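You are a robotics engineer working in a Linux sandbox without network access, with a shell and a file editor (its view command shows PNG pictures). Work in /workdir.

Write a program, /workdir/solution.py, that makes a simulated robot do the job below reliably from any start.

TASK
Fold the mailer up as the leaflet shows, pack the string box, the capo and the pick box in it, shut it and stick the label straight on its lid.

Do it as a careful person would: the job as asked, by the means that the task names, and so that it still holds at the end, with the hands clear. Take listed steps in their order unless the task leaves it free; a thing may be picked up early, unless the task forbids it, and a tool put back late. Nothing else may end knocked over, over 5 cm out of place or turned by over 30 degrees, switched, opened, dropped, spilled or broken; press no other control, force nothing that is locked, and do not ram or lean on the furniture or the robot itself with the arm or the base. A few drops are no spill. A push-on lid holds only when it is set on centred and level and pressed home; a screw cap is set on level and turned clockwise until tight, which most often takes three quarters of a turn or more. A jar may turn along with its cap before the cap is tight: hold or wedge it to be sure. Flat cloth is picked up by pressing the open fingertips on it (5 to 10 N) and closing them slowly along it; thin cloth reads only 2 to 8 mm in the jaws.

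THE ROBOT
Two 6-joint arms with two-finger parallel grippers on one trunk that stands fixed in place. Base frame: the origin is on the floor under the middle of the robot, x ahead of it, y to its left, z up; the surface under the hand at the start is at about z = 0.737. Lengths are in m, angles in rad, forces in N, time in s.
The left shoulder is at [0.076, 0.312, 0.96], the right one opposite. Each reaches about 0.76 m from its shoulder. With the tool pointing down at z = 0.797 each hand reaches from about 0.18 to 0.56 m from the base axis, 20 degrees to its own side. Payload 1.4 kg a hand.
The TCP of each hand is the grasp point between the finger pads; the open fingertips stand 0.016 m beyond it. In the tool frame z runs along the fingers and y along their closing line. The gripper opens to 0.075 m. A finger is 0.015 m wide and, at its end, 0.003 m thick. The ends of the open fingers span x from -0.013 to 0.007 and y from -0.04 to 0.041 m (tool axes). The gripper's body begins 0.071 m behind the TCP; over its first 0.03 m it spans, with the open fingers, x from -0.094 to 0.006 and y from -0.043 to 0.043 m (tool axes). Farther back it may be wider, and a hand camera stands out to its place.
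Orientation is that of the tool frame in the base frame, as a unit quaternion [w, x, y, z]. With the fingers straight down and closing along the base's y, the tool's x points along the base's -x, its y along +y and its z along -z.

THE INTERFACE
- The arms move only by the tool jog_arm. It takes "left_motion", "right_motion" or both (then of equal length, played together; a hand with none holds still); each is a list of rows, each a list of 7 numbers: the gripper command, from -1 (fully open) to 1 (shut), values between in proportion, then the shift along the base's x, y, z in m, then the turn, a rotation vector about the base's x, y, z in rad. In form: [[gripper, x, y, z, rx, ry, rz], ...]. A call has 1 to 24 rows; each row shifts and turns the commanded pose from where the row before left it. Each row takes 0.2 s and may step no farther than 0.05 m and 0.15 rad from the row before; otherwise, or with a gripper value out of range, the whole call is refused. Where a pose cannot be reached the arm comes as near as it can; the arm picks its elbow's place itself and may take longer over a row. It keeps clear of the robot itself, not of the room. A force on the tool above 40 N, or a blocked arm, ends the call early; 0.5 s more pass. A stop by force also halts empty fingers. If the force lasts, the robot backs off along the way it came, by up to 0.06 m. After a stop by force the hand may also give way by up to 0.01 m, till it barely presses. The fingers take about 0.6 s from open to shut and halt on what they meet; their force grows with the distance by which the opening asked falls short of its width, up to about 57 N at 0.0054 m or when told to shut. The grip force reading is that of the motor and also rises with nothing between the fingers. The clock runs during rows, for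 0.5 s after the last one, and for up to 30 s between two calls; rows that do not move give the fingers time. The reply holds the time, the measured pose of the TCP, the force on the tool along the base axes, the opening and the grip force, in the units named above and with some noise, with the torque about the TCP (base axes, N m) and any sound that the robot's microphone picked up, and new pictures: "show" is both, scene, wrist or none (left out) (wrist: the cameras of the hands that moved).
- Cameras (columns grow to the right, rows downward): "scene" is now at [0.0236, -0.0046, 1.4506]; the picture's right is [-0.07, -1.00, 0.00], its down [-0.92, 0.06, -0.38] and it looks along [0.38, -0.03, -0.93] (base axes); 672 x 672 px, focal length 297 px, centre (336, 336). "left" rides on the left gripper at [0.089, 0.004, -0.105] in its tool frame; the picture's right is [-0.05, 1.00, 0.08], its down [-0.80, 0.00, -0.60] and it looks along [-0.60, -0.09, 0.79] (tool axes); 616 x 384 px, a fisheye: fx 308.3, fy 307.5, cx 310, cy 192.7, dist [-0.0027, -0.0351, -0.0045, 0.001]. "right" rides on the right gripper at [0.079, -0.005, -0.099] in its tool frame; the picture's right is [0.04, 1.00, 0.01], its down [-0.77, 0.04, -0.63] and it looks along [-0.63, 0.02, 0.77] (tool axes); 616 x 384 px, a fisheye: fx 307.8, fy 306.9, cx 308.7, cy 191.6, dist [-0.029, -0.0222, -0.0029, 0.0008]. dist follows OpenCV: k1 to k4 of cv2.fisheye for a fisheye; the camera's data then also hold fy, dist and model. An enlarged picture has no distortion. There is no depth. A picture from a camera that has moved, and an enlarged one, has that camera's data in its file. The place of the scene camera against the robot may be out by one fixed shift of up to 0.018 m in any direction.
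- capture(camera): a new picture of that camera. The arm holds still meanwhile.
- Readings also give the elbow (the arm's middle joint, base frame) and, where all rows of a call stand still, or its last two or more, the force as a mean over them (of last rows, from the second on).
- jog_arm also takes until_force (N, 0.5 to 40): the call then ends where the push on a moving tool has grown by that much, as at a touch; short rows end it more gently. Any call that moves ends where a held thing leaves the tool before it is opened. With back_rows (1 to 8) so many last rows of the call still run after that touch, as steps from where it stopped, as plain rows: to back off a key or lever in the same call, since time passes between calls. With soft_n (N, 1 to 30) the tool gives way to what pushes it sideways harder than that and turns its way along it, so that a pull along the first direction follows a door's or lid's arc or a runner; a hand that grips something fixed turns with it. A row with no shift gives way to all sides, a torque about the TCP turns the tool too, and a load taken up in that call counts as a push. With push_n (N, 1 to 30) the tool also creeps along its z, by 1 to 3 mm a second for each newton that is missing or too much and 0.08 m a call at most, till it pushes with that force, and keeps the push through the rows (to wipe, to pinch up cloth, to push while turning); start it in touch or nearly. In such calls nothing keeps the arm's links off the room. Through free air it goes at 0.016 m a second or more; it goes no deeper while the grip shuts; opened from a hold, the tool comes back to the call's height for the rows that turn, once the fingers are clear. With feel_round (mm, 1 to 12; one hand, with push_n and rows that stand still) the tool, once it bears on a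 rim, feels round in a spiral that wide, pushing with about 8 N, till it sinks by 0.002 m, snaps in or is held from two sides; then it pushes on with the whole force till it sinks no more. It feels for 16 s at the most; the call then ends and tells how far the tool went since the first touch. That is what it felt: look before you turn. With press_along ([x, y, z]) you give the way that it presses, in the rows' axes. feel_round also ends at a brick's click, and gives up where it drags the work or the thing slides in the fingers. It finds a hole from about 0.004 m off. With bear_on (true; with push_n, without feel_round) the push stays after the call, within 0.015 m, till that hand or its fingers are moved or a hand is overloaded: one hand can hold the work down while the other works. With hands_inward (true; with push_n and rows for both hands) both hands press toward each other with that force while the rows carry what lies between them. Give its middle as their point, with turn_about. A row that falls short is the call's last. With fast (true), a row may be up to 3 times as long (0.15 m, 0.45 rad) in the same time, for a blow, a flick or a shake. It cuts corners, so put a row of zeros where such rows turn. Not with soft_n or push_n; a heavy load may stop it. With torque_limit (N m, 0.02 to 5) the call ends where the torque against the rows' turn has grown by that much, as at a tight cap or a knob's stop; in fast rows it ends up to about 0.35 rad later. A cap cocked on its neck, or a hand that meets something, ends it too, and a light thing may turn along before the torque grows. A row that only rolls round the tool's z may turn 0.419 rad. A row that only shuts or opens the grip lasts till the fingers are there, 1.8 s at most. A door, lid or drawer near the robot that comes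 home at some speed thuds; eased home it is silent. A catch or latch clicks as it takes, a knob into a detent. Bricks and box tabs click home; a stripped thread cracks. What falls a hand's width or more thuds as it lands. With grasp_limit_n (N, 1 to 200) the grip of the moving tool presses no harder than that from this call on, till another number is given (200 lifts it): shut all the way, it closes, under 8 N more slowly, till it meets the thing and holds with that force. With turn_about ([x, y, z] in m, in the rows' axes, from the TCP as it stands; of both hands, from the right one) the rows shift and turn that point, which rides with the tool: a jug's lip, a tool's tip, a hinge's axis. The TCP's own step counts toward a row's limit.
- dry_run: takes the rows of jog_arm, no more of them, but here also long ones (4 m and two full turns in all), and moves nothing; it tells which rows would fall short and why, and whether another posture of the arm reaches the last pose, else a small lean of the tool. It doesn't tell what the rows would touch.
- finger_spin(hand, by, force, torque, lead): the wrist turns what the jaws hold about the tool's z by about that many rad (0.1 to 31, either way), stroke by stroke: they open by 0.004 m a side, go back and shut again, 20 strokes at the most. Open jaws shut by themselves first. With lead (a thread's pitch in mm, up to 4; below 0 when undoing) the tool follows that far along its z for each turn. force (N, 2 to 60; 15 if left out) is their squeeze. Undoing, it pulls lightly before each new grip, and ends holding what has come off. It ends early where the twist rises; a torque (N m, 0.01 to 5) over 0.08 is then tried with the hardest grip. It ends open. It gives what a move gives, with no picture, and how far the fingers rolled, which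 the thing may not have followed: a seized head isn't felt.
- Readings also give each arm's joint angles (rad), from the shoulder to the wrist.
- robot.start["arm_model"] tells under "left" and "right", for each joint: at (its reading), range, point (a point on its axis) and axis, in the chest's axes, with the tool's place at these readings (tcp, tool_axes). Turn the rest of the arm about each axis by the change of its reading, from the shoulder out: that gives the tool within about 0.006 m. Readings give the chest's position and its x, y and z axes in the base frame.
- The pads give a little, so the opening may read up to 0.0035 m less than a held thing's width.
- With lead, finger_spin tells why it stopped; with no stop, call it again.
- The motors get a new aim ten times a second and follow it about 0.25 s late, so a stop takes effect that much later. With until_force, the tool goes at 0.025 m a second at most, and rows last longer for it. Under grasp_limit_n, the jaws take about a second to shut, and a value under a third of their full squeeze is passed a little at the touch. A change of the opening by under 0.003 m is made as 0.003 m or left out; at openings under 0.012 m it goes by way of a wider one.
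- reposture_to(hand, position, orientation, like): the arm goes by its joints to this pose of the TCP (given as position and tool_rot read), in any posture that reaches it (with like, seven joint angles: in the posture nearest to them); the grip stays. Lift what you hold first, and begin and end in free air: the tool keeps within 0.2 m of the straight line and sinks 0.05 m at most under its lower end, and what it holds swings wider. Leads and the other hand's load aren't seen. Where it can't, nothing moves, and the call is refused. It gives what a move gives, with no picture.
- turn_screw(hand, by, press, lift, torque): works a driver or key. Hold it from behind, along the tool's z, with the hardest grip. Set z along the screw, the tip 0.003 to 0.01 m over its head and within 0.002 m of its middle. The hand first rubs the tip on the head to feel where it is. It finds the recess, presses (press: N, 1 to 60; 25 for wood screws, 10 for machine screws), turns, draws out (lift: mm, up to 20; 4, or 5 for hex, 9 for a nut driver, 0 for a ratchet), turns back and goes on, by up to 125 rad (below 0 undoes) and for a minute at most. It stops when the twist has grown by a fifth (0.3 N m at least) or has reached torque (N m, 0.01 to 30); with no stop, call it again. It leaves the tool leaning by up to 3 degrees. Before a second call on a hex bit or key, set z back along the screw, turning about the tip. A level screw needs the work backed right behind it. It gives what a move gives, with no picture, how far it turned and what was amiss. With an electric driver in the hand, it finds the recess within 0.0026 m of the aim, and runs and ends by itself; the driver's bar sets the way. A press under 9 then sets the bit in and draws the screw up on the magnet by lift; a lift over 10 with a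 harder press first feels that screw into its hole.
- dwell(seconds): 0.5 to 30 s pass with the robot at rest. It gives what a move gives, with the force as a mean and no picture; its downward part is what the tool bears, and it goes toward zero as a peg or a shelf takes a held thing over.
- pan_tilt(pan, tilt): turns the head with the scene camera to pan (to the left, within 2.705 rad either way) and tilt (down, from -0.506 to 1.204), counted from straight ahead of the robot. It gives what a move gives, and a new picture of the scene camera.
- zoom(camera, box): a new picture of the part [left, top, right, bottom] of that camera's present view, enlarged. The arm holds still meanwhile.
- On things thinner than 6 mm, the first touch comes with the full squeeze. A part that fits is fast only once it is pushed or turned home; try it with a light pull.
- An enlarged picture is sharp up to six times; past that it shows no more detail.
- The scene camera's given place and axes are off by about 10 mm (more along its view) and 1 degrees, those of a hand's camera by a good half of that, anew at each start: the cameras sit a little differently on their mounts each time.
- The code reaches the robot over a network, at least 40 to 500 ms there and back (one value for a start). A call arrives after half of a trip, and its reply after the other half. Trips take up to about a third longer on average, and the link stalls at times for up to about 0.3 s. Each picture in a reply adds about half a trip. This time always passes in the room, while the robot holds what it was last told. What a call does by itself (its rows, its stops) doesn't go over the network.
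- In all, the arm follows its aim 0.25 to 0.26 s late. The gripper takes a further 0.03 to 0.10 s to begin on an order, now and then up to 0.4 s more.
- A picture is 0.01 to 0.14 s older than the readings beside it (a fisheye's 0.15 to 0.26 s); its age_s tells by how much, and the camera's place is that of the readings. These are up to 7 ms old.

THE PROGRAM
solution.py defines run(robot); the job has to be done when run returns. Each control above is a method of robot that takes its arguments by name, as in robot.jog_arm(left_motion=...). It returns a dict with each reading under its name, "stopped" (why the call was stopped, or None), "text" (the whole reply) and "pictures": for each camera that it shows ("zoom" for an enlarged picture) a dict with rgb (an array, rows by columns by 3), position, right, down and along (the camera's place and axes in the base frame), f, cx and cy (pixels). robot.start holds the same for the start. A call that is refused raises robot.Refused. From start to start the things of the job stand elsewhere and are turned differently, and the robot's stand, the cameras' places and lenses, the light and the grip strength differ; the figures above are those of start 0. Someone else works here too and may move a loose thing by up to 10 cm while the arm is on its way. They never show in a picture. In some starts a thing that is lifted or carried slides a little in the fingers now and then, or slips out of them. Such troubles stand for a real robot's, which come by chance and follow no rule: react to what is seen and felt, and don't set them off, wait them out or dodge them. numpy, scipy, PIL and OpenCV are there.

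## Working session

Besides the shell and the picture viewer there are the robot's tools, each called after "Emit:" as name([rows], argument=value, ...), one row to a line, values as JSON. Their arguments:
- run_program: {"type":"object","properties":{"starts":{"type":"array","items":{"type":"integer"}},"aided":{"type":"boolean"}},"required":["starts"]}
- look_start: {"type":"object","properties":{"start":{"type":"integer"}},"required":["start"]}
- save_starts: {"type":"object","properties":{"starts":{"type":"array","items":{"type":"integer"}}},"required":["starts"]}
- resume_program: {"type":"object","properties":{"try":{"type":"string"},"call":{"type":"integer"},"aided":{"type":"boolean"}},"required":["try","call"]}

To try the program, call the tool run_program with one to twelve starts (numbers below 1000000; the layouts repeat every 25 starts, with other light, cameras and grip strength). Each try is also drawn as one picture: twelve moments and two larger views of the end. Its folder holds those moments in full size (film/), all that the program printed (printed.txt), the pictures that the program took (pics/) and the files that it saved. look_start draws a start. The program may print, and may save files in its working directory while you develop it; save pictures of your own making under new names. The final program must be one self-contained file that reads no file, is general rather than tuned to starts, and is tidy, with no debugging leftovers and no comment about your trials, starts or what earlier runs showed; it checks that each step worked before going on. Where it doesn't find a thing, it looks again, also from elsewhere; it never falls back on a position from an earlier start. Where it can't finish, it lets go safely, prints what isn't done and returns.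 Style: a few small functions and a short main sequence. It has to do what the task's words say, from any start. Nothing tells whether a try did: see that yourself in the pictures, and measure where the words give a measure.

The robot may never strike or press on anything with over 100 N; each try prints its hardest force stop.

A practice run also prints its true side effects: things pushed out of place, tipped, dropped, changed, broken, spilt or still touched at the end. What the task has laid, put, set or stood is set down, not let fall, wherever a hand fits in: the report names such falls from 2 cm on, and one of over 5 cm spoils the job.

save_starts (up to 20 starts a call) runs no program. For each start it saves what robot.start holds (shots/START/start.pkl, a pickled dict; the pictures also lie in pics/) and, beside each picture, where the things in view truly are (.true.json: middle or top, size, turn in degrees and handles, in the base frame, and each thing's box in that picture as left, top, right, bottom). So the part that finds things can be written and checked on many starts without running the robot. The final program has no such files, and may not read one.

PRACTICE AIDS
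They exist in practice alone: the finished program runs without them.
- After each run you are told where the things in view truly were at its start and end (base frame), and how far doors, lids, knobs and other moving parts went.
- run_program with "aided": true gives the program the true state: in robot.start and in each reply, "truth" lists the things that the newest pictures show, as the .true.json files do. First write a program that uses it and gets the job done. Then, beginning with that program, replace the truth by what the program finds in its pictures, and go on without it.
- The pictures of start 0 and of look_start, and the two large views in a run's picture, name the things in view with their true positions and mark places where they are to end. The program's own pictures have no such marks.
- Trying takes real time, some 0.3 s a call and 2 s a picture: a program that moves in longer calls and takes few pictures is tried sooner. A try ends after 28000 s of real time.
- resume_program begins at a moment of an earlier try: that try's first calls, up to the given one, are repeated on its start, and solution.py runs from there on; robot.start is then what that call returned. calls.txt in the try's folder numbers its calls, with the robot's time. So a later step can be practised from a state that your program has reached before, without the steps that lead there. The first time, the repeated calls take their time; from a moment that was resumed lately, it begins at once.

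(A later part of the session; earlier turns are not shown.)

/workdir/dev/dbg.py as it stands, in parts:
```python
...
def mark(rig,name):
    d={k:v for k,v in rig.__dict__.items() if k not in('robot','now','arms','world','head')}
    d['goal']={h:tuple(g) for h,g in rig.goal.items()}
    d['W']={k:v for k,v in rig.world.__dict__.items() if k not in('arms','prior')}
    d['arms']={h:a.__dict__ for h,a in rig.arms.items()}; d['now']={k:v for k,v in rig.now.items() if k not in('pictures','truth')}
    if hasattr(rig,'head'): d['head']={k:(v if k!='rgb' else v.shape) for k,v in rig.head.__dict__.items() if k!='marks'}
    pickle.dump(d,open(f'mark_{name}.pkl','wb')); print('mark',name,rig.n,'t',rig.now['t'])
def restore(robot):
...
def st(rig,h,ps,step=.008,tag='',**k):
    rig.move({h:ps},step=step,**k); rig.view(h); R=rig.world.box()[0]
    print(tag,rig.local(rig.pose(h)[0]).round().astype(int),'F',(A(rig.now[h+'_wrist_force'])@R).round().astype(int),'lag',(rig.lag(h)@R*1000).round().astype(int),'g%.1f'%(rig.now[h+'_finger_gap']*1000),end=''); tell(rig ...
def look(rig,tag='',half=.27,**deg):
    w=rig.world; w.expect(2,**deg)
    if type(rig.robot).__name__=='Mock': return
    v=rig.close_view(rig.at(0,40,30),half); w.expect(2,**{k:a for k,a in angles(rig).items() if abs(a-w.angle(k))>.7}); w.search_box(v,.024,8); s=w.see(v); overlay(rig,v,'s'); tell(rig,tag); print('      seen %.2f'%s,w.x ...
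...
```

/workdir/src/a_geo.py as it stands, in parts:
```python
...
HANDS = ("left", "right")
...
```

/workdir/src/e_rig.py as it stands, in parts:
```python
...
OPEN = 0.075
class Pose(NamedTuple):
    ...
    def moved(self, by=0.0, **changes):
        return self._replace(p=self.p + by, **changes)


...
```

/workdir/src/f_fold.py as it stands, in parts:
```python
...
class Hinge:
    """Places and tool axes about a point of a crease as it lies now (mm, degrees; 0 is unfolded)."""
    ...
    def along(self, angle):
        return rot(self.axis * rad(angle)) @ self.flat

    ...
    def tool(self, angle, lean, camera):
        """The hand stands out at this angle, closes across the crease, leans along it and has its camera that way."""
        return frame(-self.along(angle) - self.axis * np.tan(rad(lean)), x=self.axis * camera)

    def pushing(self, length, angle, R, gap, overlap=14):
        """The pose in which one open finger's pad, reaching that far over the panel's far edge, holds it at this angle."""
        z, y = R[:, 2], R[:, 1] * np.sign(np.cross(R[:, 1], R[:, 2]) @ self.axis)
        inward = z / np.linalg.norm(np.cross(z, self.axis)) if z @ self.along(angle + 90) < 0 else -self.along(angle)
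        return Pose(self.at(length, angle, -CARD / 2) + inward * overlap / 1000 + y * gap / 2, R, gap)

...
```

Emit:
resume_program(try="050_start13", call=174, aided=true)

```text
start 13: the program ran to its end; ended at 340 s after 59 calls; force stops 0; side effects: pa mailer is still touched; picture: runs/053_start13/film.png
truly, at the start (base frame, m): mailer middle [0.399, 0.083, 0.751], turned -89.0 degrees; string box middle [0.335, 0.376, 0.764], turned -79.0 degrees; mailer inside top [0.403, 0.083, 0.753], turned -89.0 degrees; capo middle [0.419, 0.398, 0.765], turned -76.0 degrees; pick box middle [0.491, 0.401, 0.765], turned -145.0 degrees; label middle [0.572, -0.274, 0.825], turned -74.0 degrees; mailer right front ear middle [0.313, -0.04, 0.751], turned to -0.0 degrees (shut 90.0, open 0.0); mailer left inner wall middle [0.397, 0.27, 0.751], turned to 0.0 degrees (shut 90.0, open 0.0); mailer left wall top middle [0.398, 0.24, 0.751], turned to 0.0 degrees (shut 90.0, open 0.0); mailer front wall middle [0.31, 0.082, 0.751], turned to 0.0 degrees (shut 90.0, open 0.0); mailer left front ear middle [0.31, 0.204, 0.751], turned to -0.0 degrees (shut 90.0, open 0.0); mailer left outer wall middle [0.398, 0.209, 0.751], turned to 0.0 degrees (shut 90.0, open 0.0); spares tray middle [0.419, 0.398, 0.755], turned -76.0 degrees; mailer right outer wall middle [0.4, -0.043, 0.751], turned to 0.0 degrees (shut 90.0, open 0.0); mailer right wall top middle [0.401, -0.074, 0.751], turned to 0.0 degrees (shut 90.0, open 0.0); mailer right inner wall middle [0.401, -0.104, 0.751], turned to 0.0 degrees (shut 90.0, open 0.0)
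truly, at the end (base frame, m): mailer middle [0.427, 0.037, 0.751], turned -89.0 degrees; string box middle [0.335, 0.376, 0.764], turned -79.0 degrees; mailer inside top [0.431, 0.037, 0.753], turned -89.0 degrees; capo middle [0.419, 0.398, 0.765], turned -76.0 degrees; pick box middle [0.491, 0.401, 0.765], turned -145.0 degrees; label middle [0.572, -0.274, 0.825], turned -74.0 degrees; mailer left inner wall middle [0.426, 0.14, 0.808], turned to 50.7 degrees (shut 90.0, open 0.0); mailer left wall top middle [0.425, 0.167, 0.798], turned to 61.4 degrees (shut 90.0, open 0.0); mailer left front ear middle [0.386, 0.136, 0.782], turned to 78.8 degrees (shut 90.0, open 0.0); mailer front wall middle [0.361, 0.036, 0.778], turned to 79.2 degrees (shut 90.0, open 0.0); mailer left outer wall middle [0.426, 0.152, 0.773], turned to 51.9 degrees (shut 90.0, open 0.0); mailer left back ear middle [0.466, 0.137, 0.782], turned to 78.8 degrees (shut 90.0, open 0.0); mailer back wall middle [0.494, 0.038, 0.778], turned to 79.2 degrees (shut 90.0, open 0.0); mailer right outer wall middle [0.429, -0.089, 0.751], turned to 0.1 degrees (shut 90.0, open 0.0); mailer left lid wing middle [0.501, 0.145, 0.867], turned to -0.9 degrees (shut 90.0, open 0.0); mailer right front ear middle [0.359, -0.086, 0.776], turned to -7.7 degrees (shut 90.0, open 0.0)
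truly, parts that move: mailer right front ear turns from 90 (shut) to 0 (open) degrees: -0 at the start, -7.7 to -0 on the way, -7.7 at the end; mailer left inner wall turns from 90 (shut) to 0 (open) degrees: 0 at the start, -1.8 to 110.2 on the way, 50.7 at the end; mailer left wall top turns from 90 (shut) to 0 (open) degrees: 0 at the start, 0 to 157.4 on the way, 61.4 at the end; mailer front wall turns from 90 (shut) to 0 (open) degrees: 0 at the start, 0 to 80.2 on the way, 79.2 at the end; mailer left front ear turns from 90 (shut) to 0 (open) degrees: -0 at the start, -0 to 105.6 on the way, 78.8 at the end; mailer left outer wall turns from 90 (shut) to 0 (open) degrees: 0 at the start, 0 to 93.7 on the way, 51.9 at the end; mailer right outer wall turns from 90 (shut) to 0 (open) degrees: 0 at the start, 0 to 0.1 on the way, 0.1 at the end; mailer right wall top turns from 90 (shut) to 0 (open) degrees: 0 at the start, -0.2 to 0 on the way, -0.2 at the end
back=80 bearR=-7 fearL=69 fearR=-8 front=80 topL=33
top [-116   -6   15] F [-1  0  5] lag [  4 -10 -10] g0.0  187   bearL=102 fearL=102 innerL=10 topL=157
over [-153   -8   29] F [-1  1  1] lag [-1  0 -2] g59.8  189   bearL=72 fearL=69 innerL=2 topL=91
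pinch [-154   -8   28] F [ 0 -1  2] lag [-1  0 -1] g2.2  191   innerL=-0 topL=88
lift [-120   -8   68] F [-2  2 -2] lag [14  7  6] g2.2  193   back=76 bearL=76 fearL=75 front=75 innerL=-2 outerL=51 topL=65
open [-135   -8   98] F [0 0 0] lag [1 0 3] g74.9  195   bearL=72 fearL=69 outerL=24 topL=82
  196   
      seen 0.90 [423.2  32.3 751.2] -90.0
mark lifted 196 t 308.7
  plan cost 0.8 room 19 0.0s l d0.8 [-133  -12   64] tilt 23@-102 cam@-88
under [-117    5   28] F [ 0 -2  0] lag [ 0 -2  1] g74.9  198   
[-108    6   41] e [-5 -1 -2] F [ 0 -1  0] trim [-4 -1 -2] d [-1  0]  200   outerL=30
[-103    5   51] e [-5 -1 -4] F [-1  0 -1] trim [-8 -2 -5] d [-1  0]  202   outerL=41
[-102    3   58] e [ 0 -2  0] F [-1  1 -1] trim [-8 -4 -5] d [-1  0]  204   fearL=72 outerL=45
[-100    0   64] e [5 0 3] F [-1  0 -2] trim [-4 -4 -3] d [-2  0]  206   back=74 bearL=75 fearL=75 outerL=51
[-95   0  69] e [3 0 2] F [-2  2 -2] trim [-1 -3 -2] d [-2  0]  208   bearL=79 fearL=79 outerL=60
[-86  -1  75] e [1 0 0] F [-2  0  0] trim [ 0 -3 -2] d [-2  0]  210   bearL=85 fearL=85 outerL=76 topL=78
[-83   0  75] e [1 0 0] F [-2  1  1] trim [ 0 -3 -2] d [-2  0]  212   bearL=91 fearL=91 outerL=82 topL=74
mark raised 212 t 321.9
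0 [-85  -3  60] F [-3  0  1] lag [ 7 -4  5] g40.0  214   bearL=102 fearL=102 outerL=91 topL=64
1 [-79  -3  58] F [-2 -1  1] lag [8 0 3] g40.0  216   back=76 bearL=104 fearL=104 innerL=7
2 [-74   0  58] F [-4  0  4] lag [ 8  0 -6] g40.0  218   innerL=21 outerL=94 topL=60
3 [-74   1  56] F [-3 -4  7] lag [ 10   2 -12] g37.1  220   innerL=40 topL=55
4 [-75   7  47] F [-3 -4  7] lag [  9   8 -14] g37.4  222   bearL=98 fearL=98 innerL=74 outerL=92 topL=42
5 [-79   8  44] F [-3 -5 11] lag [ 10  10 -18] g30.4  224   bearL=95 fearL=95 innerL=89 topL=40
6 [-82   9  42] F [-4 -7 19] lag [  9  11 -21] g23.7  226   bearL=93 fearL=93 front=77 innerL=104 topL=35
7 [-86   9  43] F [-4 -7 17] lag [  3  10 -22] g19.8  228   back=78 bearL=90 fearL=90 innerL=110 outerL=89
 [-84  17  31] F [ 0 -1  5] lag [ -8  -1 -14] g30.4  230   front=79 innerL=98 topL=46
 [-92  -9  78] F [0 2 0] lag [ 0 -1  4] g29.8  232   bearL=79 fearL=79 innerL=51 outerL=52 topL=61
  233   
      seen 0.93 [423.1  32.6 751.2] -90.0
mark rolled 233 t 339.1
```

```bash
cd /workdir && ls runs/053_start13/pics | grep png | tail -14 | tr '\n' ' '; python3 m.py 053 500 3 256-400:left
```

```text
248_left.png 250_left.png 252_left.png 254_left.png 256_left.png 258_left.png 260_left.png 262_left.png 265_left.png 267_left.png 269_left.png 271_left.png 273_left.png 274_zoom.png runs/053_start13 9 (1500, 933)
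```

View /tmp/a.png

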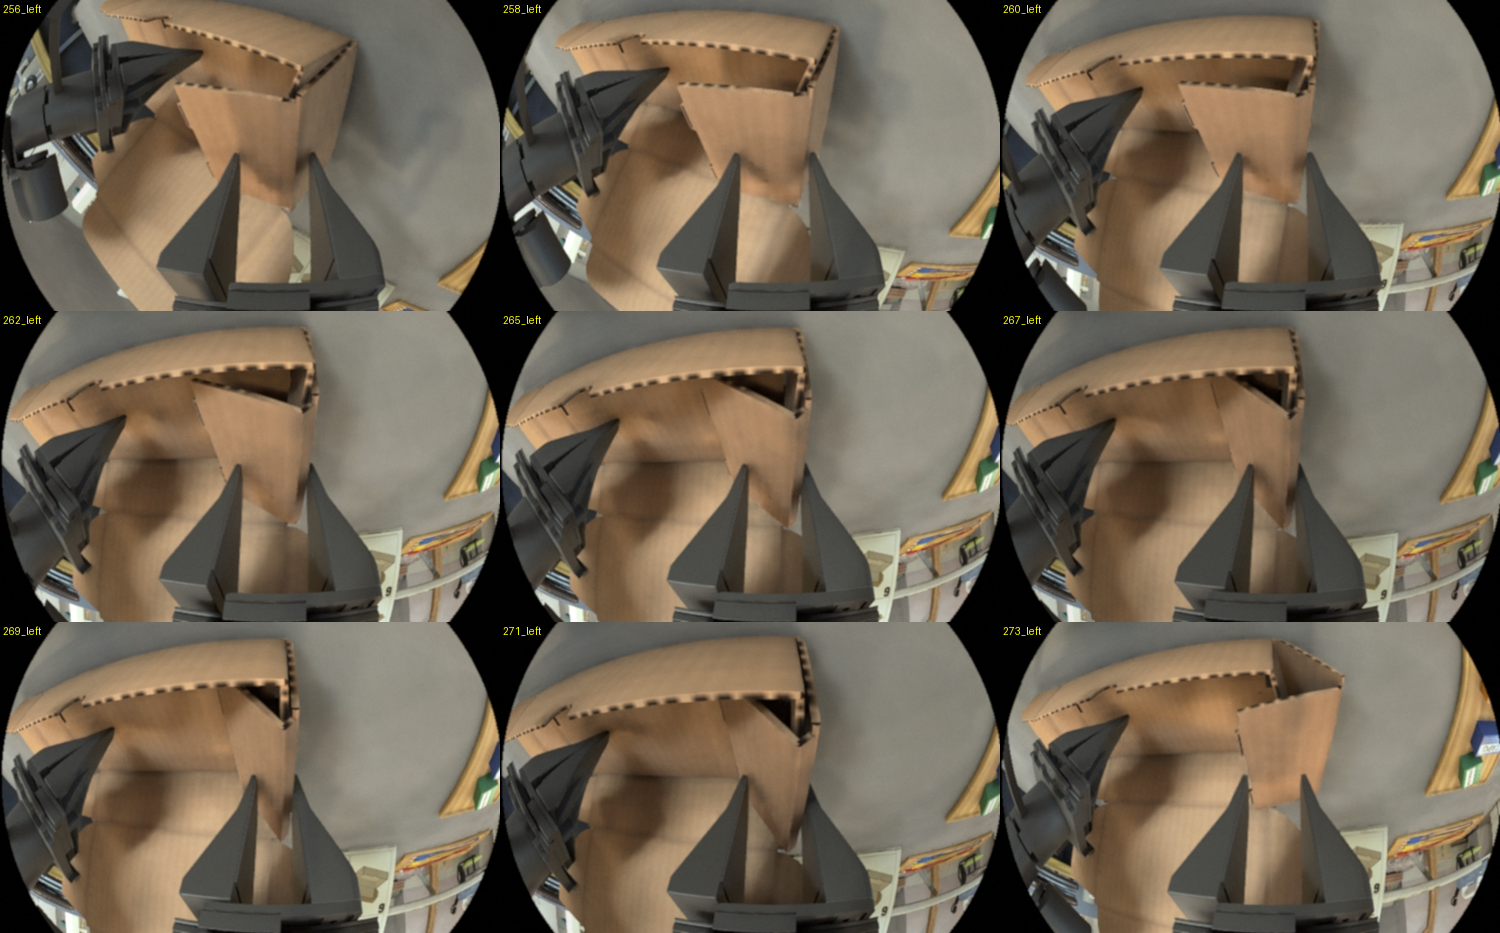

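```bash
cd /workdir && cat > dev/x17.py <<'E'
def run(robot):
    rig=restore(robot); w=rig.world; L,R=HANDS; h=L; s=-1
    outer=Hinge(rig,'outerL',-12)
    def fork(angle, tool, gap=OPEN, overlap=12, force=2.5, length=56):
        pose = outer.pushing(length, angle, outer.tool(tool, s * 22, s), max(gap, 0.0094), overlap)
        return pose.moved(gap=gap, force=force * outer.along(angle + 90))
    rig.trim[h]*=0
    st(rig,h,[fork(84,36,.04),fork(84,55,.04,13),fork(84,72,.04,16),fork(85,84,.04,22),fork(86,90,.036,32)],.008,'roll',wait=2)
    st(rig,h,[fork(87,90,.032,44)],.008,'deep',wait=2)
    for k in range(6):
        st(rig,h,[fork(88,90,0,46,1.5)],.008,'sq',wait=4); g=rig.now[h+'_finger_gap']
        if g<.0105: break
        st(rig,h,[fork(88,90,g+.012,46,1.5)],.008,'rel',wait=1)
    st(rig,h,[fork(90,90,.03,40,0).moved(outer.flat*.009)],wait=3); st(rig,h,[fork(90,90,.03,-25,0).moved(outer.flat*.009)],.02); look(rig); mark(rig,'rolled')
E
./mo x17 053 raised
```

```text
resume 053_start13 call 212
mock calls 10 t 9.700000000000001
```

Emit:
resume_program(try="053_start13", call=212, aided=true)

```text
start 13: the program ran to its end; ended at 345 s after 18 calls; force stops 0; side effects: pa mailer is still touched; picture: runs/054_start13/film.png
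truly, at the start (base frame, m): mailer middle [0.399, 0.083, 0.751], turned -89.0 degrees; string box middle [0.335, 0.376, 0.764], turned -79.0 degrees; mailer inside top [0.403, 0.083, 0.753], turned -89.0 degrees; capo middle [0.419, 0.398, 0.765], turned -76.0 degrees; pick box middle [0.491, 0.401, 0.765], turned -145.0 degrees; label middle [0.572, -0.274, 0.825], turned -74.0 degrees; mailer right front ear middle [0.313, -0.04, 0.751], turned to -0.0 degrees (shut 90.0, open 0.0); mailer left inner wall middle [0.397, 0.27, 0.751], turned to 0.0 degrees (shut 90.0, open 0.0); mailer left wall top middle [0.398, 0.24, 0.751], turned to 0.0 degrees (shut 90.0, open 0.0); mailer front wall middle [0.31, 0.082, 0.751], turned to 0.0 degrees (shut 90.0, open 0.0); mailer left front ear middle [0.31, 0.204, 0.751], turned to -0.0 degrees (shut 90.0, open 0.0); mailer left outer wall middle [0.398, 0.209, 0.751], turned to 0.0 degrees (shut 90.0, open 0.0); spares tray middle [0.419, 0.398, 0.755], turned -76.0 degrees; mailer right outer wall middle [0.4, -0.043, 0.751], turned to 0.0 degrees (shut 90.0, open 0.0); mailer right wall top middle [0.401, -0.074, 0.751], turned to 0.0 degrees (shut 90.0, open 0.0); mailer right inner wall middle [0.401, -0.104, 0.751], turned to 0.0 degrees (shut 90.0, open 0.0)
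truly, at the end (base frame, m): mailer middle [0.426, 0.036, 0.751], turned -89.0 degrees; string box middle [0.335, 0.376, 0.764], turned -79.0 degrees; mailer inside top [0.43, 0.036, 0.753], turned -89.0 degrees; capo middle [0.419, 0.398, 0.765], turned -76.0 degrees; pick box middle [0.491, 0.401, 0.765], turned -145.0 degrees; label middle [0.572, -0.274, 0.825], turned -74.0 degrees; mailer left wall top middle [0.425, 0.135, 0.807], turned to 69.0 degrees (shut 90.0, open 0.0); mailer left inner wall middle [0.425, 0.11, 0.793], turned to 61.0 degrees (shut 90.0, open 0.0); mailer left front ear middle [0.387, 0.131, 0.78], turned to 88.7 degrees (shut 90.0, open 0.0); mailer left outer wall middle [0.425, 0.136, 0.779], turned to 85.3 degrees (shut 90.0, open 0.0); mailer front wall middle [0.361, 0.035, 0.778], turned to 83.2 degrees (shut 90.0, open 0.0); mailer back wall middle [0.491, 0.036, 0.779], turned to 83.3 degrees (shut 90.0, open 0.0); mailer right outer wall middle [0.427, -0.09, 0.751], turned to 0.3 degrees (shut 90.0, open 0.0); mailer left lid wing middle [0.494, 0.143, 0.867], turned to -0.9 degrees (shut 90.0, open 0.0); mailer right front ear middle [0.359, -0.087, 0.777], turned to -7.7 degrees (shut 90.0, open 0.0); mailer right back ear middle [0.495, -0.086, 0.777], turned to -6.9 degrees (shut 90.0, open 0.0)
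truly, parts that move: mailer right front ear turns from 90 (shut) to 0 (open) degrees: -0 at the start, -7.7 to -0 on the way, -7.7 at the end; mailer left inner wall turns from 90 (shut) to 0 (open) degrees: 0 at the start, -1.8 to 117.3 on the way, 61 at the end; mailer left wall top turns from 90 (shut) to 0 (open) degrees: 0 at the start, 0 to 157.4 on the way, 69 at the end; mailer front wall turns from 90 (shut) to 0 (open) degrees: 0 at the start, 0 to 83.2 on the way, 83.2 at the end; mailer left front ear turns from 90 (shut) to 0 (open) degrees: -0 at the start, -0 to 101.8 on the way, 88.7 at the end; mailer left outer wall turns from 90 (shut) to 0 (open) degrees: 0 at the start, 0 to 90.3 on the way, 85.3 at the end; mailer right outer wall turns from 90 (shut) to 0 (open) degrees: 0 at the start, 0 to 0.3 on the way, 0.3 at the end; mailer right wall top turns from 90 (shut) to 0 (open) degrees: 0 at the start, -0.2 to 0 on the way, -0.2 at the end
  ! 213 stopped in row 17 (left hand): the held thing left the tool; the commanded pose is now the measured one ['stopped in r..pped in row 17 (left hand): the held thing left the tool; the commanded pose is now the measured one']
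roll [-78   0  39] F [-3 -3  6] lag [  8   5 -10] g35.8  215  box [427  37 751 -89   0] back=77 bearL=92 fearL=92 fearR=-8 front=77 innerL=88 outerL=90 topL=42
  ! 216 stopped in row 3 (left hand): the held thing left the tool; the commanded pose is now the measured one ['stopped in r..opped in row 3 (left hand): the held thing left the tool; the commanded pose is now the measured one']
deep [-78   6  31] F [-3 -3  8] lag [  8   4 -13] g32.3  219  box [426  35 751 -89   0] back=78 bearL=90 fearL=90 front=78 innerL=100
sq [-87   7  29] F [-3 -6 10] lag [ -1   2 -15] g18.2  221   back=80 innerL=115 topL=48
rel [-80   9  16] F [-1  0  1] lag [ 3  0 -2] g30.1  223   bearR=-7 front=81 innerL=96 topL=60
sq [-90   9  15] F [1 1 2] lag [ 3  0 -1] g8.3  225   back=82 innerL=117 topL=62
 [-89   8  15] F [1 1 0] lag [-5 -4  2] g30.4  227   front=83 innerL=95 topL=68
 [-94 -22  77] F [ 0  2 -1] lag [0 0 6] g30.4  229   innerL=62 outerL=85
  230   
      seen 0.89 [421.7  31.6 751.2] -90.3
mark rolled 230 t 344.1
```

```bash
cd /workdir && ls && wc -l src/* dev/* && cat mo mk.py && cat src/a_geo.py src/b_model.py
```

```text
dev
m.py
mk.py
mo
mont.py
pics
runs
shots
solution.py
src
start0
    57 src/a_geo.py
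    80 src/b_model.py
   141 src/c_arm.py
   267 src/d_world.py
   220 src/e_rig.py
   116 src/f_fold.py
    64 src/g_walls.py
    52 src/h_sides.py
    95 dev/base.py
    51 dev/cal1.py
    45 dev/cal2.py
    29 dev/cal3.py
    21 dev/cal4.py
   143 dev/dbg.py
    24 dev/e1.py
    18 dev/e2.py
    23 dev/e3.py
    19 dev/fr.py
    10 dev/lib.py
    39 dev/mock.py
    16 dev/probe.py
    15 dev/reach.py
    15 dev/rect.py
    12 dev/tips.py
    20 dev/top.py
    60 dev/vis.py
    17 dev/x1.py
     8 dev/x10.py
    18 dev/x11.py
    15 dev/x12.py
    14 dev/x13.py
     9 dev/x14.py
    14 dev/x15.py
    12 dev/x16.py
    14 dev/x17.py
    20 dev/x2.py
    20 dev/x3.py
    23 dev/x4.py
    30 dev/x5.py
    21 dev/x6.py
    21 dev/x7.py
    13 dev/x8.py
    14 dev/x9.py
  1935 total
#!/bin/sh
./mk.py "$@" && python3 dev/mock.py ${S:-13} | grep -E "plan|mock|ERR|!|why"
#!/usr/bin/env python3
# mk.py EXP [RUN MARK]: build solution.py from src + dev/dbg.py + dev/EXP.py (+ embedded state)
import sys,glob,os,pickle,zlib,base64
from m import rundir
s=''.join(open(f).read()+'\n' for f in sorted(glob.glob('src/*.py')))+open('dev/dbg.py').read()+'\n'
if len(sys.argv)>2:
    d=rundir(sys.argv[2]); b=open(f'{d}/mark_{sys.argv[3]}.pkl','rb').read()
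    s+='STATE=%r\n'%base64.b64encode(zlib.compress(b)); print('resume',os.path.basename(d),'call',pickle.loads(b)['n'])
else: s+='STATE=None\n'
s+=open(f'dev/{sys.argv[1]}.py').read()
open('solution.py','w').write(s); compile(s,'s','exec')
import re
from itertools import product
from typing import NamedTuple

import cv2
import numpy as np
from scipy.ndimage import map_coordinates
from scipy.spatial import cKDTree
from scipy.spatial.transform import Rotation

A = np.array
rad = np.radians
HANDS = ("left", "right")
UP, LEVEL = A([0.0, 0.0, 1.0]), A([1.0, 1.0, 0.0])


class Trouble(Exception):
    """A step cannot be done or did not work."""


# ---------------------------------------------------------------- geometry

def unit(v):
    v = A(v, float)
    return v / np.linalg.norm(v, axis=-1, keepdims=True)


def short(value, wanted, scale):
    """A cost for falling short of what is wanted."""
    return (np.maximum(wanted - value, 0) / scale) ** 2


def rot(v):
    """Matrix of a rotation vector, or matrices of many."""
    v = A(v, float)
    return cv2.Rodrigues(v)[0] if v.ndim == 1 else Rotation.from_rotvec(v.reshape(-1, 3)).as_matrix().reshape(*v.shape, 3)


def rotvec(R):
    return cv2.Rodrigues(R)[0].ravel()


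def frame(z, x=None, y=None):
    """Tool axes with the fingers along z and x (or else y) as near as may be to the way given."""
    z = unit(z)
    x = np.cross(y, z) if x is None else A(x, float)
    x = unit(x - z * (x @ z))
    return np.stack([x, np.cross(z, x), z], 1)


DOWN = frame([0, 0, -1], x=[-1, 0, 0])


def leaning(toward, tilt, roll):
    """Tool axes for a hand whose body leans by tilt toward a level direction, its camera rolled away from the robot."""
    return rot(np.cross(UP, unit(toward)) * rad(tilt)) @ rot(UP * rad(roll)) @ DOWN

# ---------------------------------------------------------------- the mailer's cut pattern
# Mailer frame: origin under the middle of its floor, u to the right, v toward the lid, in mm.

CARD = 2.8


def mirrored(half):
    return half + [(-u, v) for u, v in half[::-1]]


def cut_pattern():
    """For each panel: its parent, a point of the crease between them, the crease's axis, its outline."""
    panels = {
        "floor": (None, (0, 0), (1, 0), mirrored([(98.4, -61.4), (98.4, 61.4)])),
        "front": ("floor", (0, -61.4), (-1, 0),
                  mirrored([(0, -106.5), (7, -109.4), (10.5, -116.4), (95, -116.4), (95, -61.4)])),
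        "back": ("floor", (0, 61.4), (1, 0), mirrored([(95, 61.4), (95, 116.5)])),
        "lid": ("back", (0, 116.5), (1, 0), mirrored([(87, 116.5), (87, 236)])),
        "tuck": ("lid", (0, 236), (1, 0), mirrored([(82.4, 236), (82.4, 262), (80, 273), (72, 281.3), (61, 284)])),
    }
    ear = [(95, 64), (149.5, 64), (152.2, 67), (152.2, 98.5), (128, 111.7), (95, 114.4)]
    wing = [(87, 118), (99, 122.5), (111.5, 133.5), (123.5, 151), (132.8, 170), (132.8, 212.8), (87, 228.6)]
    for k, s in (("R", 1), ("L", -1)):
        for name, parent, u0, outline in (
                ("fear", "front", 95, [(u, -v) for u, v in ear[::-1]]),
                ("bear", "back", 95, ear),
                ("outer", "floor", 98.4, [(98.4, -62), (153.4, -62), (153.4, 62), (98.4, 62)]),
                ("top", "outer" + k, 153.4, [(153.4, -58.7), (160, -58.5), (160, 58.5), (153.4, 58.7)]),
                ("inner", "top" + k, 160, [(160, -58.5), (213, -55.6), (213, 55.6), (160, 58.5)]),
                ("wing", "lid", 87, wing)):
            panels[name + k] = (parent, (s * u0, 0), (0, -s), [(s * u, v) for u, v in outline][::s])
    return panels


PANELS = cut_pattern()
CREASES = list(PANELS)[1:]
SLOTS = [[(a * u, b * v) for u, v in ((89.6, 19), (89.6, 45), (94, 45), (94, 19))][::a * b]
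         for a in (1, -1) for b in (1, -1)]


def flat(points):
    """Points of the pattern as they lie in the unfolded card's middle plane (m)."""
    return np.c_[A(points, float), np.full(len(points), CARD / 2)] / 1000


def fold(angles, R0=np.eye(3), t0=np.zeros(3)):
    """The rigid motion (R, t) of every panel for these crease angles."""
    out = {"floor": (R0, t0)}
    for name, angle in zip(CREASES, angles):
        parent, (u, v), (a, b), _ = PANELS[name]
        R, t = out[parent]
        r, c = rot([a * angle, b * angle, 0]), A([u, v, CARD / 2]) / 1000
        out[name] = (R @ r, t + R @ (c - r @ c))
    return out


def edge_samples(step=4):
    """Points along the pattern's edges: panel number, place, direction, and whether it is a crease or a slit."""
    outlines = [A(p[3], np.float32) for p in PANELS.values()]
    rows = []
    for k, poly in enumerate(outlines + [A(s, np.float32) for s in SLOTS]):
        for a, b in zip(poly, np.roll(poly, -1, 0)):
            length = np.linalg.norm(b - a)
            if length < 7:
                continue
            d, n = (b - a) / length, max(1, int((length - 4) / step))
            for s in 2 + (length - 4) * (np.arange(n) + 0.5) / n:
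                p, slot = a + d * s, k >= len(outlines)
                near = [not slot and any(cv2.pointPolygonTest(o, (float(p[0] + d[1] * w), float(p[1] - d[0] * w)), False) >= 0
                                         for o in outlines) for w in (0.3, 4)]
                rows.append((0 if slot else k, *p, *d, near[0], near[1] and not near[0]))
    rows = A(rows)
    return rows[:, 0].astype(int), flat(rows[:, 1:3]), np.c_[rows[:, 3:5], 0 * rows[:, 0]], rows[:, 5] > 0, rows[:, 6] > 0


EDGE_PANEL, EDGE_POINT, EDGE_WAY, EDGE_CREASE, EDGE_SLIT = edge_samples()
PANEL_POINTS = {name: np.r_[EDGE_POINT[EDGE_PANEL == k][::2],
                            flat(panel[3] + [(u, v) for u in range(-210, 211, 10) for v in range(-110, 290, 10)
                                             if cv2.pointPolygonTest(A(panel[3], np.float32), (u, v), False) > 0])]
                for k, (name, panel) in enumerate(PANELS.items())}
```

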